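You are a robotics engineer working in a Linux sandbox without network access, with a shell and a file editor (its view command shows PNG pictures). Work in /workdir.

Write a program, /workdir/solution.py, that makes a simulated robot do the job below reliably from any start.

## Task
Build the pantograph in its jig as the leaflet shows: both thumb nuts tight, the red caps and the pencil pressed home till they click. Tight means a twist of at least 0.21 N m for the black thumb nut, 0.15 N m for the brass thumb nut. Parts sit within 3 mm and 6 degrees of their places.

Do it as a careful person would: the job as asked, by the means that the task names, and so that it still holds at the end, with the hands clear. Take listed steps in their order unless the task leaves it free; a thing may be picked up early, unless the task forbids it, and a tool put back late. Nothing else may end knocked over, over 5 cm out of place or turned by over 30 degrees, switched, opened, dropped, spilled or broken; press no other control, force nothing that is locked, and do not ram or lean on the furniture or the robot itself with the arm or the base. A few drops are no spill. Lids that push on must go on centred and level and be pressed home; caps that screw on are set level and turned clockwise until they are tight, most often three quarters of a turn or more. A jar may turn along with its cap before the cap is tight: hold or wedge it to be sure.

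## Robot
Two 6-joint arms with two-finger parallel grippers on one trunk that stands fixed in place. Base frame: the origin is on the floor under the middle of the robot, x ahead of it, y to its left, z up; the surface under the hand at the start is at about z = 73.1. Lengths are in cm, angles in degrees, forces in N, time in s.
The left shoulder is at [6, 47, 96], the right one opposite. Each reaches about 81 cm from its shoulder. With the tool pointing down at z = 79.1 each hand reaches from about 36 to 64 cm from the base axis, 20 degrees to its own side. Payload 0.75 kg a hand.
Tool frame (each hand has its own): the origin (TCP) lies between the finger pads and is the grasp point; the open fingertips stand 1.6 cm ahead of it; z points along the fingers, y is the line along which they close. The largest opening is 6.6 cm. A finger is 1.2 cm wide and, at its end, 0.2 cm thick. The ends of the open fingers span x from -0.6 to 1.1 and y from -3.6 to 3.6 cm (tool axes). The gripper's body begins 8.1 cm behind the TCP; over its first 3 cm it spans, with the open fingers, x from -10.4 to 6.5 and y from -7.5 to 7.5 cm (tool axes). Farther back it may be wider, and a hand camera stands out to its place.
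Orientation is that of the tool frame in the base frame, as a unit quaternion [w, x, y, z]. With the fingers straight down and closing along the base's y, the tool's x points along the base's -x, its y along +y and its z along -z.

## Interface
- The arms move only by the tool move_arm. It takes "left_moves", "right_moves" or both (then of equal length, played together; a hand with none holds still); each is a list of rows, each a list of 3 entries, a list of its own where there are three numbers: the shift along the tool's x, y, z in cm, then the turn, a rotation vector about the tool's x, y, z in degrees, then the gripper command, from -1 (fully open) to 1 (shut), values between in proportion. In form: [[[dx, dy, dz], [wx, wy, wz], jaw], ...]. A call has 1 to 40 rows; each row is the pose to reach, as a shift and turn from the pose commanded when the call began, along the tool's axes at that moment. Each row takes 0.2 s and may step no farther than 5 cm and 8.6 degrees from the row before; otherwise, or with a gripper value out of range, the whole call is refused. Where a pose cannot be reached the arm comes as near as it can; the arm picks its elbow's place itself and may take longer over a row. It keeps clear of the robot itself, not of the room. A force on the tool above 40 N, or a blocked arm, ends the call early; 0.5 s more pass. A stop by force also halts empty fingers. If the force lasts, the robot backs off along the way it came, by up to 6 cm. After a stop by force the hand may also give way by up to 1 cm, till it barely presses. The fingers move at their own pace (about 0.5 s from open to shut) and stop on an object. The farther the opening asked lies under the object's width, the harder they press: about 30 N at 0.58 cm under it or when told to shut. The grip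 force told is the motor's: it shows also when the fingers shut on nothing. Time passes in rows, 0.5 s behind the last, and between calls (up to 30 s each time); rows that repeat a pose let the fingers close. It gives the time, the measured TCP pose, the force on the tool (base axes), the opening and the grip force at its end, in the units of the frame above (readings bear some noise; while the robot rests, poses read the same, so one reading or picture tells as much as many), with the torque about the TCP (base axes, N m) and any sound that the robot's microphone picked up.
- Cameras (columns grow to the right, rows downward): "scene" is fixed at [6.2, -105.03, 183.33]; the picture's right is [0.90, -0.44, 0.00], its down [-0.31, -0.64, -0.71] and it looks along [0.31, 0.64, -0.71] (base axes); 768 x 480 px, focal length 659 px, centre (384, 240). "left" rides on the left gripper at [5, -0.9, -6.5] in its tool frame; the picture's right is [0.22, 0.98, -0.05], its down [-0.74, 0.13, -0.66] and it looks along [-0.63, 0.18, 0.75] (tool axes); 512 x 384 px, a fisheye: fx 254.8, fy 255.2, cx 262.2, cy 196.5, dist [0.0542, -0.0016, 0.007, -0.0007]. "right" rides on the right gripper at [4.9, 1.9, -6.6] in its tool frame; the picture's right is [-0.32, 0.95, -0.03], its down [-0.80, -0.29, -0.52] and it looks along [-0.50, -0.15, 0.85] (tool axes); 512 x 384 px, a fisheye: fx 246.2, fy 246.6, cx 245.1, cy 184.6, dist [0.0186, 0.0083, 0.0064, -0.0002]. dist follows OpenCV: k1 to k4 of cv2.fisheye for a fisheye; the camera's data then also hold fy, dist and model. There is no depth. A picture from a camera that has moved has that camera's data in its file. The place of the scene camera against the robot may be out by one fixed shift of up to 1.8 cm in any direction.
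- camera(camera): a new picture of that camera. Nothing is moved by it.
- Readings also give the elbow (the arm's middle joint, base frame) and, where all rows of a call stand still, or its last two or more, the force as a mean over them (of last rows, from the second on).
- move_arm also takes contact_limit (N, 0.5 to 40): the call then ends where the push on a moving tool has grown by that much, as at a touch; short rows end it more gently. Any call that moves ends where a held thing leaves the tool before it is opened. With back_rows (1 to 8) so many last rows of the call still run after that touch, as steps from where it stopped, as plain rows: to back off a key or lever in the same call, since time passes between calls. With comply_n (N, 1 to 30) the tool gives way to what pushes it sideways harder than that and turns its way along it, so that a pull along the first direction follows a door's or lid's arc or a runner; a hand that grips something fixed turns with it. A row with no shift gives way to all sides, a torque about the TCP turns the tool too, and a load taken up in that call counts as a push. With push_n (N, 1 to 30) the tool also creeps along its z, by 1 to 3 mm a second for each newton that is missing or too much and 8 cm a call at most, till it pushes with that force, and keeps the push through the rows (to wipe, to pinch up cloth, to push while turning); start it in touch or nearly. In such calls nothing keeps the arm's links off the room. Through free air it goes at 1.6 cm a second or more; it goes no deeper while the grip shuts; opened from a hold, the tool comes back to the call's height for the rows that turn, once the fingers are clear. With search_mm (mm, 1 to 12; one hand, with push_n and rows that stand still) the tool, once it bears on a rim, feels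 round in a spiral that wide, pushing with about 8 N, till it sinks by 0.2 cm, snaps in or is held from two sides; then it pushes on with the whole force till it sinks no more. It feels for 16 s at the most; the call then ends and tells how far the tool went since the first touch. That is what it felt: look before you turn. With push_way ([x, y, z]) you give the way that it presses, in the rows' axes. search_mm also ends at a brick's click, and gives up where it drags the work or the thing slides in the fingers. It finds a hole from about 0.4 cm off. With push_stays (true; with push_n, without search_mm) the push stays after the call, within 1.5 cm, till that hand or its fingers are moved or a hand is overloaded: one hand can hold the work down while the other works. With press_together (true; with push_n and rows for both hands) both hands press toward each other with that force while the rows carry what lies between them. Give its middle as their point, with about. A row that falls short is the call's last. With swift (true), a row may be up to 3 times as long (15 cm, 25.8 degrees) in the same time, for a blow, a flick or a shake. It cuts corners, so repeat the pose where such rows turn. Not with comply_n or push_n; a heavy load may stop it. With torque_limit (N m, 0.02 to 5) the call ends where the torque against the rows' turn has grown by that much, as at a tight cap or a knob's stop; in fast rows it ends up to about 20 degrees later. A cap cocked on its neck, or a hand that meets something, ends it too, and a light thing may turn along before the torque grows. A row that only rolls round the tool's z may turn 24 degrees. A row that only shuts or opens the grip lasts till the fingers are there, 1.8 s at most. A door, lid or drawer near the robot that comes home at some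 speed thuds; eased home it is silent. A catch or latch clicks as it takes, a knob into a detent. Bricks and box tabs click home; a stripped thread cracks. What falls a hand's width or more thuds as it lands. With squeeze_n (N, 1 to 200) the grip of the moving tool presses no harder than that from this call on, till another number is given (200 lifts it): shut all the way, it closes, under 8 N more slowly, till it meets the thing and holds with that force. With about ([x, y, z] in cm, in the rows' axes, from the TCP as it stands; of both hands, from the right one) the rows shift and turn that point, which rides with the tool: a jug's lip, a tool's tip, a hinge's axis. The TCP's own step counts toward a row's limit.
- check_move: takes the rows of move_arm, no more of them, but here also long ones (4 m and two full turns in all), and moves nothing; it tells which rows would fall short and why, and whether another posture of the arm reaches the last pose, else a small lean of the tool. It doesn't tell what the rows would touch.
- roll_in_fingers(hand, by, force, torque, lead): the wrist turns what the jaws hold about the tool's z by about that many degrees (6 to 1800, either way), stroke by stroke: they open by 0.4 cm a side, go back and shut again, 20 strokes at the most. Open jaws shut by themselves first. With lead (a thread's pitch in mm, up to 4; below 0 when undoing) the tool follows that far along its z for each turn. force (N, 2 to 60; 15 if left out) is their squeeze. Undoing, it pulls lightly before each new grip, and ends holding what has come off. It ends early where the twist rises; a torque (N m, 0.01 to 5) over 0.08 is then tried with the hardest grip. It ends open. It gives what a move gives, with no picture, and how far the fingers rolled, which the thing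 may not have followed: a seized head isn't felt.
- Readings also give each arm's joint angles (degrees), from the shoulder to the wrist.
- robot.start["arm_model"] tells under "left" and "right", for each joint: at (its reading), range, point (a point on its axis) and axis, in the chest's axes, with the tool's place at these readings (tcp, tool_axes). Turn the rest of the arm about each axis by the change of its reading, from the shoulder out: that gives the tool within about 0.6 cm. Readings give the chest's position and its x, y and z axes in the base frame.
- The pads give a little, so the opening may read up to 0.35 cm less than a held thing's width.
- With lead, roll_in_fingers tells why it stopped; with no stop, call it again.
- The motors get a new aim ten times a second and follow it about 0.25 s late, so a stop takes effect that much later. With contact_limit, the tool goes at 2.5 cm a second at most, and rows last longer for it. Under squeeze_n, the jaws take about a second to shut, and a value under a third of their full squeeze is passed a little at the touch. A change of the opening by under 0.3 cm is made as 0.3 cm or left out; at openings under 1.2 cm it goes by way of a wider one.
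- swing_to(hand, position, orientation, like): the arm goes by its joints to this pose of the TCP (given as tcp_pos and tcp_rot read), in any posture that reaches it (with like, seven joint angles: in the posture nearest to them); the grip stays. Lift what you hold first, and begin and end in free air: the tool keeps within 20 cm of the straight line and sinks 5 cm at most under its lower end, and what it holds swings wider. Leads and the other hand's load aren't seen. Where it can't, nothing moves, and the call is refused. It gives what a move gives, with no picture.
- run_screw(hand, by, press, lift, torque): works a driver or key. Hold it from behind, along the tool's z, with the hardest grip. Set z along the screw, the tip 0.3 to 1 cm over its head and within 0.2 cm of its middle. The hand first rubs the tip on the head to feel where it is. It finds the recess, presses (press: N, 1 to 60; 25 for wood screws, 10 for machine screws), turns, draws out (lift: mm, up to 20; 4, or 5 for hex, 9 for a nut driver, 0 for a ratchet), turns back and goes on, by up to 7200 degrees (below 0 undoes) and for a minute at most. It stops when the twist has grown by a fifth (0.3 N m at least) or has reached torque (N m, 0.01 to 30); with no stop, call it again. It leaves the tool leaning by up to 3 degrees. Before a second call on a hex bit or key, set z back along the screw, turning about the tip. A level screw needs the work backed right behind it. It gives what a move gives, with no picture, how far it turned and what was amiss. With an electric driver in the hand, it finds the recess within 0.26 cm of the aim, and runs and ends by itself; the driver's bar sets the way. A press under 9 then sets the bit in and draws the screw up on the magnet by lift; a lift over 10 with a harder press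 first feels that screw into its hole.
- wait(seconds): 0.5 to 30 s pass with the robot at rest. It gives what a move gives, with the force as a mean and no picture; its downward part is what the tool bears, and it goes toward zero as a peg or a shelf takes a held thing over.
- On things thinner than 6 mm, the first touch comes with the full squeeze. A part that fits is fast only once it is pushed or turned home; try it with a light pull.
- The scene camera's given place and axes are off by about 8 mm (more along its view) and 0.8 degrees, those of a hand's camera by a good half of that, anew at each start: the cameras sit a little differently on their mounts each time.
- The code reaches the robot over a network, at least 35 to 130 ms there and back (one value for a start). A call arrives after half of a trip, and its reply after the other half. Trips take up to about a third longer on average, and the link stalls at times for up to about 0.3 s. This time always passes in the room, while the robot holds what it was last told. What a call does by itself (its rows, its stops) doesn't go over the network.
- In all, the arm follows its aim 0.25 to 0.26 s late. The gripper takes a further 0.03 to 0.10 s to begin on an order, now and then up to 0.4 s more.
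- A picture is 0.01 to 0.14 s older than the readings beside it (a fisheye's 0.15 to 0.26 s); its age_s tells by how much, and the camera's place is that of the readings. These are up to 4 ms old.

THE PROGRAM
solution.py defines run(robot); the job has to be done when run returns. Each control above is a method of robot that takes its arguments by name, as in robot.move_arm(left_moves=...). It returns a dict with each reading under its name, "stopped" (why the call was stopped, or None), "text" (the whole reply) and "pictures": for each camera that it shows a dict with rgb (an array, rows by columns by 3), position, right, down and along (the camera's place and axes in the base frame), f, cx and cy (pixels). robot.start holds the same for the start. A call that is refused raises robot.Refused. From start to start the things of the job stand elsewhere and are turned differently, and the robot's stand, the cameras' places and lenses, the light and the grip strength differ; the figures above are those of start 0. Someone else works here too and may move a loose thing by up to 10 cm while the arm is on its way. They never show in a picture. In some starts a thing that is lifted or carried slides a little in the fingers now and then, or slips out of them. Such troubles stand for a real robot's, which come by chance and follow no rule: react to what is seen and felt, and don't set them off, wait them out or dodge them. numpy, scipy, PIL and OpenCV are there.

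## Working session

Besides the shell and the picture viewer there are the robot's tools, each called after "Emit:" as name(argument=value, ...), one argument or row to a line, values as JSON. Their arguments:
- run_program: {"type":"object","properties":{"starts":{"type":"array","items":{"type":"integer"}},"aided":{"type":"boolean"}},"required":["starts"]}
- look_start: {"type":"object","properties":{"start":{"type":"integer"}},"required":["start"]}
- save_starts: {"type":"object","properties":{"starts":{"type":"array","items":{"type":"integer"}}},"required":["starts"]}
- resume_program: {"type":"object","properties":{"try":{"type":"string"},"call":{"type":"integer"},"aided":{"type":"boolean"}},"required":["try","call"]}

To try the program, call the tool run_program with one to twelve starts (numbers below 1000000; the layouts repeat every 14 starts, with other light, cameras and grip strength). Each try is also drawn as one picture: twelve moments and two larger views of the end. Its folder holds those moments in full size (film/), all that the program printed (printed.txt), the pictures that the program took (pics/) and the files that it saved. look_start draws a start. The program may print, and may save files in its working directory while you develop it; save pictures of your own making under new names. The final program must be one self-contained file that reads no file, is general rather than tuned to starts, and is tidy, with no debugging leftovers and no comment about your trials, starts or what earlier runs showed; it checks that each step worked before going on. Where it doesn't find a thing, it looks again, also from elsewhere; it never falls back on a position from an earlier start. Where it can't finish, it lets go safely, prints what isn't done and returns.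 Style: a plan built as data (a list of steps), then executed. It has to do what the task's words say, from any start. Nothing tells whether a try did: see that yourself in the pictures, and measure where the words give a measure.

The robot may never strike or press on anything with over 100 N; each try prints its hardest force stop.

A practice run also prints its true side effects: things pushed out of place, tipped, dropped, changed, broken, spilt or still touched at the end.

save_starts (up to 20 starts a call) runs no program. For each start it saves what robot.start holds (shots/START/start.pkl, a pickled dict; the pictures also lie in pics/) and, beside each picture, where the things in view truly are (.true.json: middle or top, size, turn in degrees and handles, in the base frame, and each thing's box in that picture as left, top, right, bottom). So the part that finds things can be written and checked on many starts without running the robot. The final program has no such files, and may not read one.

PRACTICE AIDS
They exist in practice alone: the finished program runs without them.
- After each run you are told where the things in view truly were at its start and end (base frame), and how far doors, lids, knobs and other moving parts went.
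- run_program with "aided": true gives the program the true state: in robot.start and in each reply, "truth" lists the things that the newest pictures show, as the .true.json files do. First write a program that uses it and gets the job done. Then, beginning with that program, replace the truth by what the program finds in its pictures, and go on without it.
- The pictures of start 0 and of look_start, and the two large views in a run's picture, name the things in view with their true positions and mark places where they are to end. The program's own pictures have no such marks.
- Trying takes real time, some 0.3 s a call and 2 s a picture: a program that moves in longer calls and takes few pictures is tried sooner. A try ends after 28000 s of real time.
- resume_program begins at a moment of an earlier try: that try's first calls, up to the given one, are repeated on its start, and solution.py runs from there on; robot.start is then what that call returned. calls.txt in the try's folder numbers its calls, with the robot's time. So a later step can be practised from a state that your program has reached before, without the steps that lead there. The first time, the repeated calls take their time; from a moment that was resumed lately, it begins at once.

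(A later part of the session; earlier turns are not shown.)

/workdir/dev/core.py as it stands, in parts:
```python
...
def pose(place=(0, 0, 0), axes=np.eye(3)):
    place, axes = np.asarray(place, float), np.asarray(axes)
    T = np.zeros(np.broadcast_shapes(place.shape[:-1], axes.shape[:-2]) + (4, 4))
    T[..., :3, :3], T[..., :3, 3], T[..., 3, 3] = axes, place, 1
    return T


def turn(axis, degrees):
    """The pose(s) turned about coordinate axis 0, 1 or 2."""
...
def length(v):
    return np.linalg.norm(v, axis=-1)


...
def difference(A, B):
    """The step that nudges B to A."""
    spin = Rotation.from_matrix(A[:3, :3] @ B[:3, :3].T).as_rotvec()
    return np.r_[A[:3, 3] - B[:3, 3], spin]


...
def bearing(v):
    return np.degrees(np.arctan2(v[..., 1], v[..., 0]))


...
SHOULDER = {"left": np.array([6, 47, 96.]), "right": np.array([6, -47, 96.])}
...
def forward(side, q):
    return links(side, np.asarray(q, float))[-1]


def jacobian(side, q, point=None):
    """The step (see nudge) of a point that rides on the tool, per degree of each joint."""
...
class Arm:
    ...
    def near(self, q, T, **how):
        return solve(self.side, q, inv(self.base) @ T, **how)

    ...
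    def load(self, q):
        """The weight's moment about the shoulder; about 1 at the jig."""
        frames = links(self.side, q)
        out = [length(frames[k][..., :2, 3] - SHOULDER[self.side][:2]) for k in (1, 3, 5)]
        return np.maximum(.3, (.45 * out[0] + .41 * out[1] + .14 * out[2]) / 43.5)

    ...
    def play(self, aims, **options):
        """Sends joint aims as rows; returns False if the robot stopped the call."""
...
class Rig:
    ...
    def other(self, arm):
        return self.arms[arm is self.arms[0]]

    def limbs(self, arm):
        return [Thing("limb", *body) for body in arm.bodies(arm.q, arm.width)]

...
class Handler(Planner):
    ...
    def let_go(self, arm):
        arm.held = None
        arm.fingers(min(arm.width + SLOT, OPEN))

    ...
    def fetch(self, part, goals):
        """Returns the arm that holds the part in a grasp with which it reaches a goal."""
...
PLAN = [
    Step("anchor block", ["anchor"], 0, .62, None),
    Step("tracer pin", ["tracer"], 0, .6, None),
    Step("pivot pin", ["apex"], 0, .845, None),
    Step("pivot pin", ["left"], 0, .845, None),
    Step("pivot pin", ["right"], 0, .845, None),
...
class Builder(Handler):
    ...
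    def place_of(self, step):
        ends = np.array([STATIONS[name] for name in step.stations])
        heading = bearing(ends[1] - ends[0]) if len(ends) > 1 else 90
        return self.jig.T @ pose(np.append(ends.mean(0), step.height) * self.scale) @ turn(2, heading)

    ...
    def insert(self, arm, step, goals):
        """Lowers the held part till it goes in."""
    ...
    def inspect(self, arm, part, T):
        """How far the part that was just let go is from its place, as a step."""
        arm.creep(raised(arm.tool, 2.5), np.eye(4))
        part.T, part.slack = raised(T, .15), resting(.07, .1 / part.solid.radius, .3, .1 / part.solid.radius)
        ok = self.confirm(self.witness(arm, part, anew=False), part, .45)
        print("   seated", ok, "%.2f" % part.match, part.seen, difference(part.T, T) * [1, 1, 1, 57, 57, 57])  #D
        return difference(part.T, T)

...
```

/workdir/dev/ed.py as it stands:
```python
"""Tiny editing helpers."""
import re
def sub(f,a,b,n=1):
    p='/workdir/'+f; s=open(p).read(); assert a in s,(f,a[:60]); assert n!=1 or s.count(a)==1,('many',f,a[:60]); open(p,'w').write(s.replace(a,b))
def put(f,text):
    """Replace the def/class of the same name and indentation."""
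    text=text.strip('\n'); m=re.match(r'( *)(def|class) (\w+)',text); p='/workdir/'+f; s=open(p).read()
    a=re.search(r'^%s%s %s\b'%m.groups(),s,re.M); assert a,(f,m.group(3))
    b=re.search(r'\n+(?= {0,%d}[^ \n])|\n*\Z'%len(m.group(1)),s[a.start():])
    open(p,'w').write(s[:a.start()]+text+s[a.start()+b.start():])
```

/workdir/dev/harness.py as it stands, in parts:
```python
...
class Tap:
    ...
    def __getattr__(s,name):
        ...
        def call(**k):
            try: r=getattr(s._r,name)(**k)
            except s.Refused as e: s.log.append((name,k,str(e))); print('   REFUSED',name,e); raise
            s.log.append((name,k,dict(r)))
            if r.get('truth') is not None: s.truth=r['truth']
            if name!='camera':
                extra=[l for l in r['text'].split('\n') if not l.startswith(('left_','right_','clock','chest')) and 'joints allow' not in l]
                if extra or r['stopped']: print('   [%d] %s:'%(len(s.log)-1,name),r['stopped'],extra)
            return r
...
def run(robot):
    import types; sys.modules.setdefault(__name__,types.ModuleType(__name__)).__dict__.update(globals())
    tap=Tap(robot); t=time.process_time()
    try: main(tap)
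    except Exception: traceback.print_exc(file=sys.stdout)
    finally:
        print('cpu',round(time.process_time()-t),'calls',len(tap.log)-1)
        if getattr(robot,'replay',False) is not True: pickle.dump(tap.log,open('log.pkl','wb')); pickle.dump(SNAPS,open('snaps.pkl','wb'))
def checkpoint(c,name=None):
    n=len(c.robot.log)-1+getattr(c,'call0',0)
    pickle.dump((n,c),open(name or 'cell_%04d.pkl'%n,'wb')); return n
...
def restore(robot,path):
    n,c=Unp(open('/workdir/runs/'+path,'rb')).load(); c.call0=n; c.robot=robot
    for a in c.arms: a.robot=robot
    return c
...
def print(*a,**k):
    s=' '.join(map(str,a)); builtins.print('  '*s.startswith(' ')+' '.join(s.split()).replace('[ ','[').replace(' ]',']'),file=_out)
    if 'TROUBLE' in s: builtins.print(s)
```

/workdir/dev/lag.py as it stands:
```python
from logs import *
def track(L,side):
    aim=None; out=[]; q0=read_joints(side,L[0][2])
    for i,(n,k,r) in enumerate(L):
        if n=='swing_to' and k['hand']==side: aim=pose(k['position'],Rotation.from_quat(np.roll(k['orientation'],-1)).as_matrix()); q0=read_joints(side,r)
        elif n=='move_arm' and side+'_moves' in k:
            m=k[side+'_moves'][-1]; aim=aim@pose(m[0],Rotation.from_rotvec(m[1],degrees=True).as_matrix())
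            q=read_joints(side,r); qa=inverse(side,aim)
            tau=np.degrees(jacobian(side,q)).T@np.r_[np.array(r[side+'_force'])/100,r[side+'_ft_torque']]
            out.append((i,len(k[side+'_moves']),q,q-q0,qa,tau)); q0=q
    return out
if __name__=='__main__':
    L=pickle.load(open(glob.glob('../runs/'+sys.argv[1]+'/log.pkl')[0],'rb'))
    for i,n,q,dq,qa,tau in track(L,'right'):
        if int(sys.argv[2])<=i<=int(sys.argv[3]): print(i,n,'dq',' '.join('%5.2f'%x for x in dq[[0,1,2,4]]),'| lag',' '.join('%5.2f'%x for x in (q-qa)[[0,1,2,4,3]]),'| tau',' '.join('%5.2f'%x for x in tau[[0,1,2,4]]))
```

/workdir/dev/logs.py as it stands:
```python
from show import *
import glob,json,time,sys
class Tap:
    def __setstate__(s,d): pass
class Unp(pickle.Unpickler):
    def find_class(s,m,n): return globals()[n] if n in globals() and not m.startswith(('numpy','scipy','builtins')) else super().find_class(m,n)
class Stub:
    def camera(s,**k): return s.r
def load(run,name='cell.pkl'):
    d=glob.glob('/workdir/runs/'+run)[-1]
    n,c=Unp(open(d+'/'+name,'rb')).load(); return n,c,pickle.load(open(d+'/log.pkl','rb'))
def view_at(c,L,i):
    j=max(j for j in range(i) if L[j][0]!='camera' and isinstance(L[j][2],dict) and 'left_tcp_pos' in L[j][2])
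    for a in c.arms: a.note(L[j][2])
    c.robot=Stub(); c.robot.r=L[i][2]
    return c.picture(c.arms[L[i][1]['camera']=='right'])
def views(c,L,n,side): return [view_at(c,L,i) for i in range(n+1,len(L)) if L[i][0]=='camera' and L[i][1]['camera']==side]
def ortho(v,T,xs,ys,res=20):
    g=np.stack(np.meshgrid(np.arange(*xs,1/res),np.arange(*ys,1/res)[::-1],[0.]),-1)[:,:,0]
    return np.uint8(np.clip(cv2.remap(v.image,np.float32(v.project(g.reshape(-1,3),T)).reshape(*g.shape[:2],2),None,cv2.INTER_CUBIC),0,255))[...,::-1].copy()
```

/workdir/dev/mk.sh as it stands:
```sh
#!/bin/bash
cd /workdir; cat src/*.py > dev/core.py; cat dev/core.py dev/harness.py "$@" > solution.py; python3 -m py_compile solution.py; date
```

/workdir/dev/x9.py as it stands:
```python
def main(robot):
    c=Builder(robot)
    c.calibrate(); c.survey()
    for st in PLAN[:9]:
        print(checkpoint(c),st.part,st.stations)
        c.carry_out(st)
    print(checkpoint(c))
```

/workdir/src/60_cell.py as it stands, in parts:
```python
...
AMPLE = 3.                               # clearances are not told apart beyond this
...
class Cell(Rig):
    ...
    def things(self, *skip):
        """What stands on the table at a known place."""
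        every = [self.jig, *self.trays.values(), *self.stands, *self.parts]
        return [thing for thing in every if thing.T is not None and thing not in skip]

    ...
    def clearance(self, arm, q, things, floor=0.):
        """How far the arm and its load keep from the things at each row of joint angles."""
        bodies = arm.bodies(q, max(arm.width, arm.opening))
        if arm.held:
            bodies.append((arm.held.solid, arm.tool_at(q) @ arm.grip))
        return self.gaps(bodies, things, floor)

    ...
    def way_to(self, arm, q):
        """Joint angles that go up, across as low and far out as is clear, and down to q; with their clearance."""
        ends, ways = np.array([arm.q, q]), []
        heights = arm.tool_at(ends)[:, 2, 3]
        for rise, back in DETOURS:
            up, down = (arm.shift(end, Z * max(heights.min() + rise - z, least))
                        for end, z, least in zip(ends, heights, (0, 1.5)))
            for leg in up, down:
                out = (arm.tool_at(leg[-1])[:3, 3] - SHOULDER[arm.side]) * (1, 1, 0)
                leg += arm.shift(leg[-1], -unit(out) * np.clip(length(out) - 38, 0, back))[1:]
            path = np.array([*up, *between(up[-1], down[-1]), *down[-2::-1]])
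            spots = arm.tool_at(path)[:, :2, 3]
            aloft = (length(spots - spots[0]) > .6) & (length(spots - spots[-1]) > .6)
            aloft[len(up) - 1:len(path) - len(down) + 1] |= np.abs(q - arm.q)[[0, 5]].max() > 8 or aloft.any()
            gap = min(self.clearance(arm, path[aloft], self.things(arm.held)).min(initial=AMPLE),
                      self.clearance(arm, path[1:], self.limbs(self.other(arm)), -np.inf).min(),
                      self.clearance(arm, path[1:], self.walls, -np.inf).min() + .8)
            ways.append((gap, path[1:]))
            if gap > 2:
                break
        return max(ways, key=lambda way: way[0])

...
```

```bash
cd /workdir/dev && python3 - <<'EOF'
from ed import *
sub('src/60_cell.py','''            aloft[len(up) - 1:len(path) - len(down) + 1] |= np.abs(q - arm.q)[[0, 5]].max() > 8 or aloft.any()
            gap = min(self.clearance(arm, path[aloft], self.things(arm.held)).min(initial=AMPLE),
                      self.clearance(arm, path[1:], self.limbs(self.other(arm)), -np.inf).min(),
                      self.clearance(arm, path[1:], self.walls, -np.inf).min() + .8)
''','''            across = np.zeros(len(path), bool)
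            across[len(up) - 1:len(path) - len(down) + 1] = aloft.any() or np.abs(q - arm.q).max() > 12
            gap = min(self.clearance(arm, path[aloft | across], self.things(arm.held)).min(initial=AMPLE),
                      self.clearance(arm, path[across], self.walls).min(initial=AMPLE),
                      self.clearance(arm, path[1:], self.limbs(self.other(arm)), -np.inf).min())
''')
sub('dev/harness.py',"except Exception: traceback.print_exc(file=sys.stdout)","except Exception as e: builtins.print('CRASH',repr(e),[(f.name,f.lineno) for f in traceback.extract_tb(e.__traceback__)][2:])")
EOF
./mk.sh dev/x9.py; cat ../runs/024_start3/trace.txt | grep -v "landed\|settled" | cut -c1-110
```

```text
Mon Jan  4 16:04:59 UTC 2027
75 anchor block ['anchor']
  picked right w 3.12/3.17 m 0.75 lean 0 [-0.01 0. 0.74] [0. -0. 0.81]
  picked left w 0.68/0.68 m 0.77 lean 0 [0.03 0.05 1.69] [-0. 0. 1.77]
  grip [0.01 0.07 -0.03 -1.09 -0.03 -0.28] m 0.70 [-34. 40. 87. 0. 59. -10.]
  swept [0.15 0.09 -0.21] [0. 1.2 0.] [5. 1. 8.]
  sunk [0.2 0.11 -0.23] [0. 0.5 0.3] [5. 2. 6.]
  grip [0.28 -0.04 -0.04 0.95 7.61 1.79] m 0.73 [-34. 40. 87. -1. 58. -9.]
  grip [0.01 -0.01 -0.03 -0.34 -0.88 0.34] m 0.77 [-35. 36. 95. 2. 48. -14.]
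  swept [0.07 0.02 -0.51] [-0.1 -0.5 0.2] [6. -0. 4.]
  sunk [0.08 0.01 -0.52] [-0.1 -0.6 0.1] [3. -0. 2.]
  down [0.08 0.01 -0.52] [-0.1 -0.6 0.1] [3. -0. 2.]
  seated True 0.78 181 [-0. 0. 0.02 0.06 0.28 -0.97]
118 tracer pin ['tracer']
  picked right w 0.44/0.55 m 0.66 lean 24 [0.19 -0.19 1.71] [0.26 -0.26 1.8]
  grip [0.05 0.04 0.18 -0.46 0.37 0.44] m 0.65 [52. 63. 40. -1. 59. 2.]
  swept [-0.01 0.01 -0.44] [-0.1 5.2 -0.1] [8. -0. -0.]
  sunk [-0.01 0.02 -0.48] [-0. 5.2 -0.1] [10. -1. -2.]
  down [-0.01 0.02 -0.48] [-0. 5.2 -0.1] [10. -1. -2.]
  seated True 0.61 129 [0.02 -0.01 0.02 -0.17 0.62 0.28]
136 pivot pin ['apex']
  picked right w 0.44/0.57 m 0.78 lean 0 [0.04 0.01 1.72] [0. -0. 1.62]
  picked left w 0.44/0.57 m 0.65 lean 50 [-0.63 -0.01 1.85] [-0.66 0. 1.93]
  grip [0.06 0.01 -0.02 -0.39 -0.89 0.48] m 0.65 [-34. 70. 35. -1. 33. 0.]
  swept [-0.03 0.03 -0.74] [-0.1 4. 0.2] [17. 0. -2.]
  sunk [0.01 0.03 -0.75] [-0.1 3.8 0.2] [16. -1. -2.]
  down [0.01 0.03 -0.75] [-0.1 3.8 0.2] [16. -1. -2.]
  seated True 0.68 100 [0.03 -0.03 0.07 -1.27 -1.24 -0.07]
171 pivot pin ['left']
  picked right w 0.44/0.57 m 0.72 lean 0 [0.06 0.02 1.67] [0. 0. 1.62]
  picked left w 0.44/0.57 m 0.68 lean 10 [-0.03 -0.1 1.61] [-0.04 -0.14 1.64]
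  grip [0.09 0.02 0.12 0.07 -0.19 0.02] m 0.63 [-34. 69. 29. 0. 83. -0.]
  swept [-0.01 0.01 -0.26] [0.1 8.6 -0.1] [10. 0. 1.]
  sunk [-0.05 -0.02 -0.41] [0. 8.7 -0.1] [-1. -0. 1.]
  down [-0.05 -0.02 -0.41] [0. 8.7 -0.1] [-1. -0. 1.]
  seated True 0.56 95 [-0.05 0. 0.09 0.17 0.79 -0.11]
204 pivot pin ['right']
  picked right w 0.44/0.57 m 0.81 lean 30 [0.38 0.06 1.72] [0.43 0.06 1.74]
  grip [0.02 -0.03 0.07 0.18 0.18 -0.11] m 0.79 [41. 70. 27. -0. 61. 0.]
  swept [-0.05 0.02 -0.33] [0. 7.9 -0.] [8. 1. -1.]
  sunk [-0.07 0.02 -0.47] [-0. 7.8 0.] [4. -0. -2.]
  down [-0.07 0.02 -0.47] [-0. 7.8 0.] [4. -0. -2.]
  seated True 0.81 93 [0.02 0.06 0.09 0.62 -0.54 -0.35]
228 anchor bar ['anchor', 'apex']
  picked left w 1.80/1.88 m 0.89 lean 10 [0.11 0. -0.23] [0.09 -0. -0.22]
  grip [-0. 0.03 0.13 -0.06 -0.02 0.43] m 0.80 [-34. 55. 54. 0. 63. -1.]
  pecked [-0.08 -0.07 -0.79] [-0.1 -0.3 -0.4] [11. -1. -2.]
  down [-0.11 -0. -2.12] [0.1 -1.8 -0.1] [12. -0. 1.]
  seated True 0.84 315 [-0.11 0.06 0.01 0.02 0.09 -0.14]
246 short bar ['tracer', 'right']
  picked left w 1.76/1.88 m 0.86 lean 25 [0.2 0. -0.19] [0.22 -0. -0.18]
  grip [-0.04 -0.01 -0.04 0.61 -0.33 0.18] m 0.78 [-48. 59. 50. 8. 50. -18.]
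  pecked [-0.2 -0.04 -0.96] [-0.2 -1.1 -0.1] [9. -0. -2.]
  down [-0.09 0.05 -2.14] [-0. -3.3 0.1] [12. -0. -0.]
  seated True 0.77 218 [-0.11 0.11 0.04 0.19 -0.09 0.16]
266 short bar ['tracer', 'left']
  picked left w 1.76/1.88 m 0.86 lean 0 [-0.04 0. -0.24] [-0. 0. -0.23]
  grip [-0.03 0.01 -0.1 0.56 0.05 0.04] m 0.78 [-40. 63. 39. -0. 80. -86.]
  pecked [-0.12 0.04 -0.66] [0.2 -0.8 -0.1] [-10. -1. -1.]
  down [-0.13 0.01 -1.49] [0.1 -1.6 0.1] [15. 0. 2.]
  seated True 0.66 223 [-0.05 -0.02 0.11 0.35 0.12 -0.27]
287 pencil bar ['apex', 'pencil']
  picked left w 1.80/1.88 m 0.92 lean 0 [0.02 0. 0.41] [0. 0. 0.41]
  picked right w 1.76/1.88 m 0.89 lean 20 [2.8 -0. 0.48] [2.9 0. 0.4]
  grip [-0.05 -0.01 -0.08 0.15 -0.38 0.01] m 0.75 [40. 57. 50. 2. 53. -7.]
  pecked [-0.05 -0.08 -0.74] [-0.2 -1.4 0.1] [10. 0. -2.]
  down [0.07 -0.09 -1.17] [-0.3 -2.5 0.1] [14. -1. -0.]
  seated True 0.81 288 [0.13 -0.01 0.02 -0.25 0.21 0.16]
321
cpu 29 calls 321
```

Emit:
run_program(
  starts=[0,6,9,11,13,1],
  aided=true,
)

```text
start 0: the program ran to its end; ended at 510 s after 223 calls; force stops 0; side effects: pg pin2 is still touched; picture: runs/025_start0/film.png
truly, at the start (base frame, cm): anchor block middle [55.3, -42.8, 75.3], turned 87.0 degrees; tracer pin middle [47.1, -54.4, 75.6], turned -104.0 degrees; pivot pin middle [37.7, -37.4, 75.6], turned 173.0 degrees; pivot pin middle [39.0, -45.3, 75.6], turned -62.0 degrees; pivot pin middle [35.4, -49.3, 75.6], turned -35.0 degrees; anchor bar middle [60.8, 34.8, 74.9], turned -32.0 degrees; pencil bar middle [59.5, 30.5, 75.7], turned 147.0 degrees; short bar middle [51.1, 27.9, 74.9], turned 152.0 degrees; short bar middle [49.9, 23.8, 74.9], turned 147.0 degrees; black thumb nut middle [53.8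, -49.4, 74.6], turned 120.0 degrees; brass thumb nut middle [47.5, -46.0, 74.6], turned 23.0 degrees; pivot cap middle [45.5, -39.5, 74.5], turned -75.0 degrees; pivot cap middle [43.8, -47.6, 74.5], turned -125.0 degrees; pivot cap middle [41.0, -54.3, 74.5], turned -140.0 degrees; green pencil middle [53.9, -56.1, 78.8], turned 166.0 degrees; parts board middle [46.6, -47.7, 75.8], turned -104.0 degrees
truly, at the end (base frame, cm): anchor block middle [44.5, 7.1, 75.6], turned 93.0 degrees; tracer pin middle [45.4, -11.5, 75.9], turned -86.0 degrees; pivot pin middle [67.5, -10.4, 76.0], turned -88.0 degrees; pivot pin middle [55.9, -1.6, 76.0], turned 66.0 degrees; pivot pin middle [57.6, -20.5, 76.9], turned -4.0 degrees; anchor bar middle [60.8, 34.8, 74.9], turned -32.0 degrees; pencil bar middle [59.5, 30.5, 75.7], turned 147.0 degrees; short bar middle [51.1, 27.9, 74.9], turned 152.0 degrees; short bar middle [49.9, 23.8, 74.9], turned 147.0 degrees; black thumb nut middle [53.7, -49.4, 74.6], turned 120.0 degrees; brass thumb nut middle [47.4, -46.0, 74.6], turned 23.0 degrees; pivot cap middle [45.4, -39.4, 74.5], turned -75.0 degrees; pivot cap middle [43.7, -47.5, 74.5], turned -125.0 degrees; pivot cap middle [40.9, -54.3, 74.5], turned -140.0 degrees; green pencil middle [53.7, -56.1, 78.8], turned 166.0 degrees; leaflet middle [81.5, -20.1, 86.0], turned -89.0 degrees
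   TROUBLE the pivot pin does not go in
CRASH Failed('the pivot pin does not go in') [('carry_out', 1611), ('insert', 1593)]

start 6: the program ran to its end; ended at 523 s after 223 calls; force stops 0; side effects: none; picture: runs/025_start6/film.png
truly, at the start (base frame, cm): anchor block middle [61.2, -28.2, 74.5], turned 138.0 degrees; tracer pin middle [60.3, -40.1, 74.8], turned -66.0 degrees; pivot pin middle [43.7, -32.0, 74.8], turned 98.0 degrees; pivot pin middle [46.3, -38.7, 74.8], turned -134.0 degrees; pivot pin middle [49.0, -41.3, 74.8], turned 143.0 degrees; anchor bar middle [52.8, 40.9, 74.0], turned 165.0 degrees; pencil bar middle [51.9, 35.5, 74.8], turned 166.0 degrees; short bar middle [44.6, 32.2, 74.0], turned 179.0 degrees; short bar middle [43.1, 27.1, 74.0], turned 176.0 degrees; black thumb nut middle [65.5, -33.5, 73.8], turned 69.0 degrees; brass thumb nut middle [58.6, -33.7, 73.8], turned -96.0 degrees; pivot cap middle [49.0, -29.7, 73.7], turned 141.0 degrees; pivot cap middle [50.2, -36.5, 73.7], turned -127.0 degrees; pivot cap middle [55.1, -43.4, 73.7], turned 96.0 degrees; green pencil middle [66.7, -37.6, 77.9], turned -159.0 degrees; parts board middle [56.1, -35.0, 75.0], turned -69.0 degrees
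truly, at the end (base frame, cm): anchor block middle [46.2, 14.6, 74.8], turned -92.0 degrees; tracer pin middle [45.4, -3.6, 75.1], turned -3.0 degrees; pivot pin middle [67.2, -4.5, 75.1], turned -155.0 degrees; pivot pin middle [56.7, 5.1, 75.1], turned -10.0 degrees; pivot pin middle [55.9, -13.2, 75.1], turned 171.0 degrees; anchor bar middle [56.7, 5.1, 75.1], turned -42.0 degrees; pencil bar middle [51.9, 35.5, 74.8], turned 166.0 degrees; short bar middle [44.6, 32.2, 74.0], turned 179.0 degrees; short bar middle [43.1, 27.1, 74.0], turned 176.0 degrees; black thumb nut middle [65.5, -33.5, 73.8], turned 69.0 degrees; brass thumb nut middle [58.6, -33.7, 73.8], turned -96.0 degrees; pivot cap middle [49.0, -29.7, 73.7], turned 141.0 degrees; pivot cap middle [50.2, -36.5, 73.7], turned -127.0 degrees; pivot cap middle [55.1, -43.4, 73.7], turned 96.0 degrees; green pencil middle [66.7, -37.6, 77.9], turned -159.0 degrees; parts board middle [51.9, 33.0, 73.0], turned -102.0 degrees
   TROUBLE the anchor bar slipped from the fingers
   TROUBLE no grasp takes the anchor bar to its place
CRASH Failed('no grasp takes the anchor bar to its place') [('carry_out', 1610), ('fetch', 1499), ('next_hop', 1389)]

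start 9: the program ran to its end; ended at 330 s after 134 calls; force stops 0; side effects: the hand isn't clear of pg tracer; picture: runs/025_start9/film.png
truly, at the start (base frame, cm): anchor block middle [46.3, -32.0, 74.1], turned 160.0 degrees; tracer pin middle [36.3, -39.4, 74.4], turned -125.0 degrees; pivot pin middle [35.4, -23.0, 74.4], turned 37.0 degrees; pivot pin middle [31.0, -30.4, 74.4], turned -125.0 degrees; pivot pin middle [27.6, -33.5, 74.4], turned -100.0 degrees; anchor bar middle [49.7, 36.3, 74.0], turned 164.0 degrees; pencil bar middle [49.8, 30.6, 74.6], turned 163.0 degrees; short bar middle [41.2, 28.6, 74.0], turned -10.0 degrees; short bar middle [41.2, 23.9, 74.0], turned 161.0 degrees; black thumb nut middle [42.4, -38.1, 73.5], turned -73.0 degrees; brass thumb nut middle [40.2, -32.9, 73.5], turned -109.0 degrees; pivot cap middle [38.5, -26.0, 73.4], turned 167.0 degrees; pivot cap middle [34.3, -31.9, 73.4], turned -137.0 degrees; pivot cap middle [30.9, -36.6, 73.4], turned -78.0 degrees; green pencil middle [41.2, -42.9, 77.1], turned 145.0 degrees; parts board middle [38.0, -33.8, 74.5], turned -125.0 degrees
truly, at the end (base frame, cm): anchor block middle [44.1, 8.6, 74.4], turned -85.0 degrees; tracer pin middle [45.6, -7.4, 74.7], turned -85.0 degrees; pivot pin middle [35.3, -23.0, 74.4], turned 37.0 degrees; pivot pin middle [30.9, -30.4, 74.4], turned -125.0 degrees; pivot pin middle [27.5, -33.5, 74.4], turned -100.0 degrees; anchor bar middle [49.7, 36.3, 74.0], turned 164.0 degrees; pencil bar middle [49.8, 30.6, 74.6], turned 163.0 degrees; short bar middle [41.2, 28.6, 74.0], turned -10.0 degrees; short bar middle [41.2, 23.9, 74.0], turned 161.0 degrees; black thumb nut middle [42.3, -38.2,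 73.5], turned -73.0 degrees; brass thumb nut middle [40.0, -32.9, 73.5], turned -110.0 degrees; pivot cap middle [38.4, -26.0, 73.4], turned 166.0 degrees; pivot cap middle [34.2, -31.9, 73.4], turned -137.0 degrees; pivot cap middle [30.8, -36.6, 73.4], turned -78.0 degrees; green pencil middle [41.0, -42.9, 77.1], turned 144.0 degrees; parts board middle [48.9, 29.4, 73.0], turned -103.0 degrees
   TROUBLE no grasp takes the pivot pin to its place
CRASH Failed('no grasp takes the pivot pin to its place') [('carry_out', 1610), ('fetch', 1499), ('next_hop', 1389)]

start 11: the program ran to its end; ended at 798 s after 372 calls; force stops 0; side effects: the hand isn't clear of pg pin2; picture: runs/025_start11/film.png
truly, at the start (base frame, cm): anchor block middle [52.0, -32.8, 74.5], turned -82.0 degrees; tracer pin middle [49.0, -42.7, 74.8], turned 95.0 degrees; pivot pin middle [37.2, -33.4, 74.8], turned 135.0 degrees; pivot pin middle [39.7, -38.0, 74.8], turned -46.0 degrees; pivot pin middle [39.6, -43.3, 74.8], turned 36.0 degrees; anchor bar middle [71.9, 31.9, 74.3], turned 178.0 degrees; pencil bar middle [70.8, 28.1, 75.0], turned 178.0 degrees; short bar middle [65.7, 23.2, 74.3], turned -8.0 degrees; short bar middle [64.5, 18.9, 74.3], turned -15.0 degrees; black thumb nut middle [54.9, -38.8, 73.8], turned -80.0 degrees; brass thumb nut middle [48.3, -38.5, 73.8], turned 26.0 degrees; pivot cap middle [41.4, -33.6, 73.8], turned -92.0 degrees; pivot cap middle [43.3, -39.3, 73.8], turned 64.0 degrees; pivot cap middle [43.1, -44.1, 73.8], turned -60.0 degrees; green pencil middle [55.3, -42.1, 77.7], turned -175.0 degrees; parts board middle [46.5, -37.0, 75.0], turned -85.0 degrees
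truly, at the end (base frame, cm): anchor block middle [47.6, 11.7, 74.8], turned 84.0 degrees; tracer pin middle [46.0, -5.1, 75.1], turned 174.0 degrees; pivot pin middle [66.0, -7.1, 75.1], turned -126.0 degrees; pivot pin middle [56.8, 2.3, 75.1], turned 75.0 degrees; pivot pin middle [55.1, -14.5, 75.1], turned 88.0 degrees; anchor bar middle [56.8, 2.3, 75.0], turned -46.0 degrees; pencil bar middle [55.2, -14.5, 76.3], turned -145.0 degrees; short bar middle [51.4, -1.3, 75.6], turned -146.0 degrees; short bar middle [50.6, -9.8, 75.0], turned -45.0 degrees; black thumb nut middle [54.9, -38.8, 73.8], turned -81.0 degrees; brass thumb nut middle [48.3, -38.5, 73.8], turned 25.0 degrees; pivot cap middle [41.4, -33.6, 73.8], turned -92.0 degrees; pivot cap middle [43.3, -39.3, 73.8], turned 64.0 degrees; pivot cap middle [43.1, -44.1, 73.8], turned -60.0 degrees; leaflet middle [80.6, -9.1, 86.2], turned -104.0 degrees; parts board middle [46.5, -37.1, 75.0], turned -85.0 degrees

start 13: the program ran to its end; ended at 713 s after 326 calls; force stops 0; side effects: the hand isn't clear of pg pin2; picture: runs/025_start13/film.png
truly, at the start (base frame, cm): anchor block middle [63.1, -37.7, 74.9], turned -148.0 degrees; tracer pin middle [58.4, -48.5, 75.1], turned -92.0 degrees; pivot pin middle [48.9, -38.3, 75.2], turned 164.0 degrees; pivot pin middle [45.8, -41.1, 75.2], turned -68.0 degrees; pivot pin middle [46.9, -46.2, 75.2], turned 179.0 degrees; anchor bar middle [51.2, 38.3, 74.3], turned 178.0 degrees; pencil bar middle [50.7, 32.5, 75.0], turned 176.0 degrees; short bar middle [44.7, 28.6, 74.3], turned 171.0 degrees; short bar middle [45.0, 23.2, 74.3], turned -19.0 degrees; black thumb nut middle [65.2, -44.7, 74.1], turned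 96.0 degrees; brass thumb nut middle [56.4, -42.1, 74.1], turned -13.0 degrees; pivot cap middle [51.6, -36.3, 74.1], turned 85.0 degrees; pivot cap middle [51.3, -39.8, 74.1], turned -7.0 degrees; pivot cap middle [51.0, -45.5, 74.1], turned 120.0 degrees; green pencil middle [65.1, -48.8, 78.2], turned 178.0 degrees; parts board middle [56.5, -42.3, 75.3], turned -92.0 degrees
truly, at the end (base frame, cm): anchor block middle [46.2, 12.8, 75.2], turned -94.0 degrees; tracer pin middle [44.9, -5.1, 75.5], turned -2.0 degrees; pivot pin middle [66.2, -6.7, 75.5], turned -85.0 degrees; pivot pin middle [56.2, 3.1, 75.5], turned 58.0 degrees; pivot pin middle [54.9, -14.9, 75.5], turned -161.0 degrees; anchor bar middle [56.2, 3.1, 75.4], turned -44.0 degrees; pencil bar middle [55.0, -14.9, 76.8], turned -144.0 degrees; short bar middle [50.5, -1.1, 76.0], turned 36.0 degrees; short bar middle [49.9, -10.0, 75.4], turned -44.0 degrees; black thumb nut middle [65.1, -44.7, 74.1], turned 96.0 degrees; pivot cap middle [51.6, -36.2, 74.1], turned 85.0 degrees; pivot cap middle [51.3, -39.8, 74.1], turned -7.0 degrees; pivot cap middle [50.9, -45.5, 74.1], turned 120.0 degrees; green pencil middle [65.0, -48.8, 78.2], turned 178.0 degrees; leaflet middle [81.3, -0.8, 86.7], turned -101.0 degrees; parts board middle [56.5, -42.2, 75.3], turned -92.0 degrees

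start 1: the program ran to its end; ended at 387 s after 156 calls; force stops 0; side effects: the hand isn't clear of pg tracer; picture: runs/025_start1/film.png
truly, at the start (base frame, cm): anchor block middle [46.1, -28.7, 74.2], turned 151.0 degrees; tracer pin middle [48.4, -41.8, 74.5], turned 29.0 degrees; pivot pin middle [34.2, -36.0, 74.6], turned 84.0 degrees; pivot pin middle [35.1, -41.1, 74.6], turned 103.0 degrees; pivot pin middle [37.5, -46.1, 74.6], turned -9.0 degrees; anchor bar middle [64.6, 43.0, 73.7], turned 163.0 degrees; pencil bar middle [63.4, 38.4, 74.5], turned 163.0 degrees; short bar middle [55.2, 36.4, 73.7], turned -10.0 degrees; short bar middle [53.9, 31.3, 73.7], turned 159.0 degrees; black thumb nut middle [50.0, -35.9, 73.5], turned -115.0 degrees; brass thumb nut middle [45.3, -38.4, 73.5], turned -116.0 degrees; pivot cap middle [35.2, -32.9, 73.4], turned 64.0 degrees; pivot cap middle [40.7, -40.7, 73.4], turned 116.0 degrees; pivot cap middle [44.3, -45.0, 73.4], turned -172.0 degrees; green pencil middle [54.3, -38.2, 77.6], turned -149.0 degrees; parts board middle [43.3, -37.4, 74.7], turned -59.0 degrees
truly, at the end (base frame, cm): anchor block middle [46.5, 16.5, 74.5], turned -93.0 degrees; tracer pin middle [45.8, -1.9, 74.8], turned 88.0 degrees; pivot pin middle [34.2, -36.0, 74.6], turned 84.0 degrees; pivot pin middle [35.1, -41.1, 74.6], turned 103.0 degrees; pivot pin middle [37.5, -46.1, 74.6], turned -9.0 degrees; anchor bar middle [64.6, 43.0, 73.7], turned 163.0 degrees; pencil bar middle [63.4, 38.4, 74.5], turned 163.0 degrees; short bar middle [55.2, 36.4, 73.7], turned -10.0 degrees; short bar middle [53.9, 31.3, 73.7], turned 159.0 degrees; black thumb nut middle [50.0, -35.9, 73.5], turned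 -115.0 degrees; brass thumb nut middle [45.3, -38.4, 73.5], turned -116.0 degrees; pivot cap middle [35.2, -32.9, 73.4], turned 64.0 degrees; pivot cap middle [40.7, -40.7, 73.4], turned 116.0 degrees; pivot cap middle [44.4, -45.0, 73.4], turned -172.0 degrees; green pencil middle [54.3, -38.2, 77.6], turned -149.0 degrees; parts board middle [63.3, 36.1, 72.7], turned -107.0 degrees
   TROUBLE no grasp takes the pivot pin to its place
CRASH Failed('no grasp takes the pivot pin to its place') [('carry_out', 1610), ('fetch', 1499), ('next_hop', 1389)]
```

```bash
cd /workdir
cat > dev/x12.py <<'EOF'
def main(robot):
    c=restore(robot,'025_start13/cell_0326.pkl')
    K=np.array([.75,4.6,3.96,1.36,.646,.18])
    for k in (11,10,9):
        step=PLAN[k]; goal=c.place_of(step); goals=[(goal,0)]; print(checkpoint(c),step)
        part=min((p for p in c.parts if p.name==step.part and not p.built),key=lambda p:length(p.middle-goal[:3,3]))
        arm=c.fetch(part,goals); T=c.insert(arm,step,goals)
        axes=turn(2,bearing(T[:3,3]-SHOULDER[arm.side]))[:3,:3]
        def st(w):
            d=difference(part.T,T); print('  ',w,d[:3]@axes,np.degrees(d[3:]@axes).round(1),(arm.reply[arm.side+'_force']@axes).round(),arm.width,'lag',arm.reading-arm.aim)
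        st('on')
        try:
          if k==10:
            for F in (8,15,28):
                arm.play([arm.aim]*10,push_n=F,push_way=(forward(arm.side,arm.aim)[:3,:3].T@-Z).tolist()); st('push%d'%F)
          else:
            for F in (5,10,15,20,25,30):
                q=arm.near(arm.q,pose(np.append(T[:2,3],part.T[2,3]),T[:3,:3]),grip=arm.grip)
                tau=np.degrees(jacobian(arm.side,q,T[:3,3])[2])*-F/100
                arm.play(np.linspace(arm.aim,q-arm.offsets-(0,.3,0,0,0,0)+tau/K,4)[1:]); st('F%d'%F)
        except Failed as e: print(e); st('left')
        c.let_go(arm); st('open')
        c.inspect(arm,part,T); part.built=True
    print(checkpoint(c))
EOF
dev/mk.sh dev/x12.py
```

```text
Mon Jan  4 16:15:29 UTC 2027
```

Emit:
resume_program(
  try="025_start13",
  call=326,
  aided=true,
)

```text
start 13: the program ran to its end; ended at 831 s after 69 calls; force stops 2, the hardest at 48 N; side effects: pg long high is still touched; pg short high is still touched; pg board small was pushed out of place; picture: runs/026_start13/film.png
truly, at the start (base frame, cm): anchor block middle [63.1, -37.7, 74.9], turned -148.0 degrees; tracer pin middle [58.4, -48.5, 75.1], turned -92.0 degrees; pivot pin middle [48.9, -38.3, 75.2], turned 164.0 degrees; pivot pin middle [45.8, -41.1, 75.2], turned -68.0 degrees; pivot pin middle [46.9, -46.2, 75.2], turned 179.0 degrees; anchor bar middle [51.2, 38.3, 74.3], turned 178.0 degrees; pencil bar middle [50.7, 32.5, 75.0], turned 176.0 degrees; short bar middle [44.7, 28.6, 74.3], turned 171.0 degrees; short bar middle [45.0, 23.2, 74.3], turned -19.0 degrees; black thumb nut middle [65.2, -44.7, 74.1], turned 96.0 degrees; brass thumb nut middle [56.4, -42.1, 74.1], turned -13.0 degrees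; pivot cap middle [51.6, -36.3, 74.1], turned 85.0 degrees; pivot cap middle [51.3, -39.8, 74.1], turned -7.0 degrees; pivot cap middle [51.0, -45.5, 74.1], turned 120.0 degrees; green pencil middle [65.1, -48.8, 78.2], turned 178.0 degrees; parts board middle [56.5, -42.3, 75.3], turned -92.0 degrees
truly, at the end (base frame, cm): anchor block middle [46.3, 12.7, 75.2], turned -94.0 degrees; tracer pin middle [45.4, -4.6, 75.2], turned -44.0 degrees; pivot pin middle [67.0, -7.4, 74.9], turned 50.0 degrees; pivot pin middle [56.2, 3.1, 75.5], turned 56.0 degrees; pivot pin middle [51.4, -48.0, 74.6], turned 169.0 degrees; anchor bar middle [72.9, -38.9, 73.0], turned 112.0 degrees; pencil bar middle [52.6, -49.3, 73.1], turned -88.0 degrees; short bar middle [65.9, -13.5, 73.7], turned 55.0 degrees; short bar middle [56.8, -52.5, 74.2], turned 140.0 degrees; black thumb nut middle [70.5, -48.6, 74.1], turned 129.0 degrees; brass thumb nut middle [61.7, -51.1, 74.1], turned 19.0 degrees; pivot cap middle [67.8, -39.7, 74.1], turned -157.0 degrees; pivot cap middle [57.6, 7.1, 74.5], turned -116.0 degrees; green pencil middle [73.5, -51.5, 78.2], turned 94.0 degrees; parts board middle [62.7, -51.3, 75.3], turned -56.0 degrees; parts board middle [51.4, 30.8, 73.4], turned -91.0 degrees
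CRASH Failed('the right arm was stopped on its way') [('fetch', 1500), ('pick', 1448), ('hover', 1431), ('travel', 1103)]
```

```bash
cd /workdir && cut -c1-200 runs/026_start13/trace.txt
```

```text
326 Step(part='red cap', stations=['right'], height=2.65, entry=1.03, fasten='press')
  picked right w 1.53/1.63 m 0.71 lean 4 [0.03 0.01 0.33] [0.05 0.01 0.35]
  grip [0.09 0.01 0.01 -0.69 1.91 0.02] m 0.67 [34. 56. 49. -1. 70. 1.]
  settled [-0.07 -0.03 0.25] [-0. 2.2 -0.1] [-11. -0. -2.]
  landed [-0.02 -0.03 -0.21] [-0.1 1.7 0.2] [12. 0. -1.]
  pecked [0.06 -0.02 -0.53] [0. 1.1 0.1] [11. 1. 0.]
  down [0.06 -0.02 -0.53] [0. 1.1 0.1] [11. 1. 0.]
  on [0.06 -0.02 0.49] [0. 1.1 0.1] [11. 1. 0.] 1.53 lag [-0.01 1.9 -0.43 -0.02 0.62 -0.13]
  F5 [-0.11 -0. 0.13] [0. 0.5 0.1] [13. 1. 11.] 1.53 lag [-0.02 0.17 -0.69 0.03 0.09 -0.17]
  [17] move_arm: None ['heard: snap']
  F10 [-0.11 -0. 0.02] [-0. 0.2 0.1] [14. 0. 16.] 1.53 lag [0. -1.03 -0.47 -0.05 -0.47 -0.14]
  F15 [-0.11 -0.01 0.03] [-0.1 0.1 0.1] [4. 1. 19.] 1.53 lag [0.02 -1.81 -0.77 -0.13 -0.64 -0.07]
  F20 [-0.13 -0.02 0.] [-0.1 0.1 0.1] [6. -1. 23.] 1.54 lag [0.02 -2.47 -1.05 -0.21 -0.91 -0.06]
  F25 [-0.17 -0.02 -0.01] [-0.1 0.2 0.1] [2. -1. 24.] 1.53 lag [0.03 -3.13 -1.44 -0.23 -0.97 -0.01]
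  F30 [-0.26 0. -0.14] [-0.1 0.4 0.1] [10. -0. 26.] 1.54 lag [0.05 -3.7 -1.73 -0.25 -1.12 0.]
  [22] move_arm: stopped in row 2 (right hand): the force on the tool passed its limit at 46 N (the readings are from after the stop); the commanded pose is now the measured one ['heard: pop', 'stops 
  open [-0.26 0. -0.14] [-0.1 0.4 0.1] [5. 0. 5.] 2.84 lag [0. 0. 0. 0. 0. 0.]
  [23] move_arm: None ['stops so far: 1, the hardest at 46 N']
  seated True 0.75 86 [-0.02 0.03 0.18 -0.16 2.02 -0.83]
351 Step(part='red cap', stations=['left'], height=2.65, entry=1.03, fasten='press')
  [26] move_arm: None ['stops so far: 1, the hardest at 46 N']
  [27] swing_to: None ['stops so far: 1, the hardest at 46 N']
  [28] move_arm: None ['stops so far: 1, the hardest at 46 N']
  [30] move_arm: None ['stops so far: 1, the hardest at 46 N']
  [31] move_arm: None ['stops so far: 1, the hardest at 46 N']
  [32] move_arm: None ['stops so far: 1, the hardest at 46 N']
  [33] move_arm: None ['stops so far: 1, the hardest at 46 N']
  [34] move_arm: None ['stops so far: 1, the hardest at 46 N']
  [35] move_arm: None ['stops so far: 1, the hardest at 46 N']
  picked right w 1.55/1.63 m 0.83 lean 39 [-0.01 -0.1 1.] [-0.01 -0.13 0.99]
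  [36] move_arm: None ['stops so far: 1, the hardest at 46 N']
  [37] move_arm: None ['stops so far: 1, the hardest at 46 N']
  [38] move_arm: None ['stops so far: 1, the hardest at 46 N']
  [40] move_arm: None ['stops so far: 1, the hardest at 46 N']
  grip [0.04 -0.04 -0.01 0.3 -0.38 -0.19] m 0.79 [45. 62. 45. -0. 35. 0.]
  [42] move_arm: None ['stops so far: 1, the hardest at 46 N']
  [43] move_arm: None ['stops so far: 1, the hardest at 46 N']
  settled [-0.07 -0.03 0.32] [0. 0.4 0.] [12. 1. -1.]
  [44] move_arm: None ['stops so far: 1, the hardest at 46 N']
  landed [0.04 0.02 0.02] [-0.1 -1. 0.2] [16. -0. 1.]
  [45] move_arm: None ['stops so far: 1, the hardest at 46 N']
  pecked [0.29 0. 0.04] [-0.1 -2.7 0.1] [14. 1. 3.]
  [46] move_arm: None ['stops so far: 1, the hardest at 46 N']
  grip [-0.13 0.03 -0.06 -0.24 1.92 0.] m 0.79 [45. 63. 44. 0. 35. -0.]
  [49] move_arm: None ['stops so far: 1, the hardest at 46 N']
  [50] move_arm: None ['stops so far: 1, the hardest at 46 N']
  [51] move_arm: None ['stops so far: 1, the hardest at 46 N']
  settled [-0.07 0.09 0.28] [0. 2.4 -0.] [-7. 1. -1.]
  [52] move_arm: None ['stops so far: 1, the hardest at 46 N']
  landed [0.11 0.01 0.14] [-0.1 1.4 -0.1] [11. 0. -1.]
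  [53] move_arm: None ['stops so far: 1, the hardest at 46 N']
  pecked [0.34 0.05 0.08] [-0.2 -0.2 0.2] [12. -0. 3.]
  [54] move_arm: None ['stops so far: 1, the hardest at 46 N']
  [56] move_arm: None ['stops so far: 1, the hardest at 46 N']
  grip [0.17 -0.01 0.09 -0.11 -0.45 0.32] m 0.82 [45. 61. 47. 0. 32. -0.]
  [58] move_arm: None ['stops so far: 1, the hardest at 46 N']
  [59] move_arm: None ['stops so far: 1, the hardest at 46 N']
  settled [0.03 -0.07 0.37] [0.1 -0.1 0.2] [3. 1. -1.]
  [60] move_arm: None ['stops so far: 1, the hardest at 46 N']
  landed [-0.05 -0.02 -0.09] [0.2 -0.6 -0.1] [12. -1. -1.]
  [61] move_arm: None ['stops so far: 1, the hardest at 46 N']
  pecked [-0.07 -0.01 -0.67] [0. -1.7 0.1] [12. -0. -1.]
  down [-0.07 -0.01 -0.67] [0. -1.7 0.1] [12. -0. -1.]
  on [-0.07 -0.01 0.36] [0. -1.7 0.1] [12. -0. -1.] 1.55 lag [0.02 1.82 -0.45 0.34 0.96 -0.33]
  [62] move_arm: None ['stops so far: 1, the hardest at 46 N']
  push8 [0.47 -0.06 0.16] [0. -3.7 -0.2] [-14. 0. 10.] 1.55 lag [0.04 2.5 -0.38 -0.19 -1.8 0.35]
  [63] move_arm: None ['stops so far: 1, the hardest at 46 N']
  push15 [1.1 -0.08 0.08] [-0. -5.4 -0.3] [-11. -1. 15.] 1.55 lag [0.05 3.48 -1.31 -0.47 -3.56 0.67]
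  [64] move_arm: None ['stops so far: 1, the hardest at 46 N']
  push28 [1.9 -0.07 -0.6] [-0.1 -7.2 -0.3] [-22. -1. 26.] 1.55 lag [0.1 5.71 -3.46 -0.98 -5.46 1.16]
  [65] move_arm: None ['stops so far: 1, the hardest at 46 N']
  open [1.9 -0.07 -0.6] [-0.1 -7.2 -0.3] [-8. 0. 18.] 2.79 lag [0.13 6.69 -3.68 -1.07 -6.06 0.97]
  [66] move_arm: None ['right hand out of reach, approached as far as the arm can: row 1 (row 1: joint 2 at its end (1 is at the shoulder); short by 1.7 cm and 4.0 degrees)', 'stops so far: 1, the har
  seated False 0.28 19 [0. 0. 0.15 0. 0. 0.]
394 Step(part='red cap', stations=['apex'], height=2.65, entry=1.03, fasten='press')
  [69] move_arm: stopped in row 29 (right hand): the force on the tool passed its limit at 48 N (the readings are from after the stop); the commanded pose is now the measured one ['heard: thud', 'stop
cpu 3 calls 69
```

```bash
cd /workdir/dev && sed -i "s/'clock','chest'))/'clock','chest','stops so far','stopped in'))/" harness.py && cat > t6.py <<'EOF'
from lag import *
rows=[]
for run in ['024_start3','025_start11','025_start13','025_start0','025_start9','025_start1','022_start7']:
    L=pickle.load(open('../runs/'+run+'/log.pkl','rb'))
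    for side in SHOULDER:
        R=[(n,q,dq,q-qa,tau,L[i][2][side+'_force'][2]) for i,n,q,dq,qa,tau in track(L,side) if np.isfinite(qa).all() and q[4]>15 and q[2]>30]
        n,q,dq,lag,tau,fz=map(np.array,zip(*R)); s=''
        for j in (0,2,3,4,5):
            a,b=[lag[(sg*dq[:,j]>.15)&(fz<1.5)&(q[:,1]>35),j] for sg in (1,-1)]
            s+=' | j%d %5.2f %5.2f'%(j,(np.median(a)+np.median(b))/2,(np.median(b)-np.median(a))/2)
        print(run[4:].ljust(8),side[0],s); rows+=R
n,q,dq,lag,tau,fz=map(np.array,zip(*rows))
for j in (1,2,4):
  for lo,hi in ((30,42),(42,55),(55,70),(70,130)):
    s=''
    for short in (1,0):
      for sg in (1,-1):
        k=(sg*dq[:,j]>.15)&(fz<1.5)&(q[:,2]>lo)&(q[:,2]<hi)&((np.abs(dq).max(1)<4)==short)
        s+='  n%3d %5.2f+-%.2f'%(k.sum(),np.median(lag[k,j]),lag[k,j].std()) if k.any() else ' '*18
    print(j,lo,s)
EOF
python3 t6.py
```

```text
start3   l  | j0 -0.05  0.12 | j2  0.29  0.46 | j3  0.01  0.03 | j4  0.11  0.30 | j5 -0.01  0.06
start3   r  | j0 -0.06  0.09 | j2  0.31  0.59 | j3 -0.04  0.12 | j4  0.04  0.42 | j5  0.05  0.16
start11  l  | j0 -0.04  0.11 | j2  0.29  0.44 | j3  0.06  0.09 | j4  0.23  0.22 | j5 -0.10  0.16
start11  r  | j0  0.03  0.12 | j2  0.23  0.38 | j3 -0.02  0.10 | j4  0.13  0.26 | j5  0.07  0.15
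start13  l  | j0 -0.01  0.09 | j2  0.23  0.48 | j3  0.02  0.12 | j4  0.10  0.22 | j5 -0.06  0.09
start13  r  | j0 -0.04  0.10 | j2  0.33  0.59 | j3 -0.05  0.09 | j4  0.01  0.42 | j5 -0.09  0.14
start0   l  | j0  0.04  0.10 | j2   nan   nan | j3 -0.11  0.01 | j4  0.25  0.12 | j5   nan   nan
start0   r  | j0  0.01  0.06 | j2  0.18  0.42 | j3  0.10  0.13 | j4  0.04  0.24 | j5 -0.03  0.07
start9   l  | j0 -0.02  0.13 | j2   nan   nan | j3   nan   nan | j4  0.29 -0.12 | j5   nan   nan
start9   r  | j0 -0.01  0.11 | j2  0.41  0.43 | j3  0.06 -0.02 | j4  0.02  0.11 | j5  0.01  0.04
start1   l  | j0 -0.03  0.07 | j2  0.34  0.73 | j3 -0.01  0.06 | j4  0.15  0.35 | j5  0.03  0.01
start1   r  | j0  0.02  0.07 | j2  0.21  0.35 | j3 -0.09  0.04 | j4  0.21  0.20 | j5  0.07  0.06
start7   l  | j0  0.01  0.11 | j2  0.10  0.40 | j3 -0.23  0.28 | j4  0.18  0.28 | j5  0.14  0.17
start7   r  | j0  0.05  0.18 | j2  0.24  0.54 | j3 -0.04  0.15 | j4  0.14  0.29 | j5 -0.05  0.15
1 30   n  7  2.28+-0.13  n 27  1.73+-0.19  n 34  1.29+-1.02  n  9  1.71+-0.74
1 42                     n  1  1.96+-0.00  n 27  0.72+-0.96  n  6  1.74+-0.81
1 55                                       n 22  0.32+-0.23  n  4  1.13+-0.57
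1 70   n  1 -0.04+-0.00  n  1  1.44+-0.00  n 20  0.26+-0.64  n 16  1.32+-1.00
2 30   n 89 -0.06+-0.52  n 29  0.37+-0.65  n  4 -0.37+-0.69  n 46  0.68+-0.74
2 42   n 91 -0.28+-0.45  n 13  0.76+-0.35  n 11 -0.32+-0.67  n 35  0.81+-0.47
2 55   n 49 -0.30+-0.31  n  7  0.56+-0.30  n 13 -0.30+-0.21  n 39  0.87+-0.36
2 70   n 77 -0.25+-0.20  n  4  0.46+-0.10  n 55 -0.24+-0.24  n 63  0.76+-0.25
4 30   n 27  0.28+-0.43  n 99  0.28+-0.47  n 46 -0.07+-0.50  n  4  0.13+-0.20
4 42   n 13 -0.02+-0.52  n101  0.50+-0.36  n 31 -0.20+-0.37  n 15  0.32+-0.38
4 55   n  6  0.12+-0.48  n 52  0.44+-0.29  n 36 -0.19+-0.30  n 16  0.42+-0.18
4 70   n  4 -0.02+-0.35  n 73  0.39+-0.24  n 60 -0.28+-0.23  n 57  0.40+-0.25
numpy/_core/fromnumeric.py:3860: RuntimeWarning: Mean of empty slice.
  return _methods._mean(a, axis=axis, dtype=dtype,
numpy/_core/_methods.py:144: RuntimeWarning: invalid value encountered in scalar divide
  ret = ret.dtype.type(ret / rcount)
```

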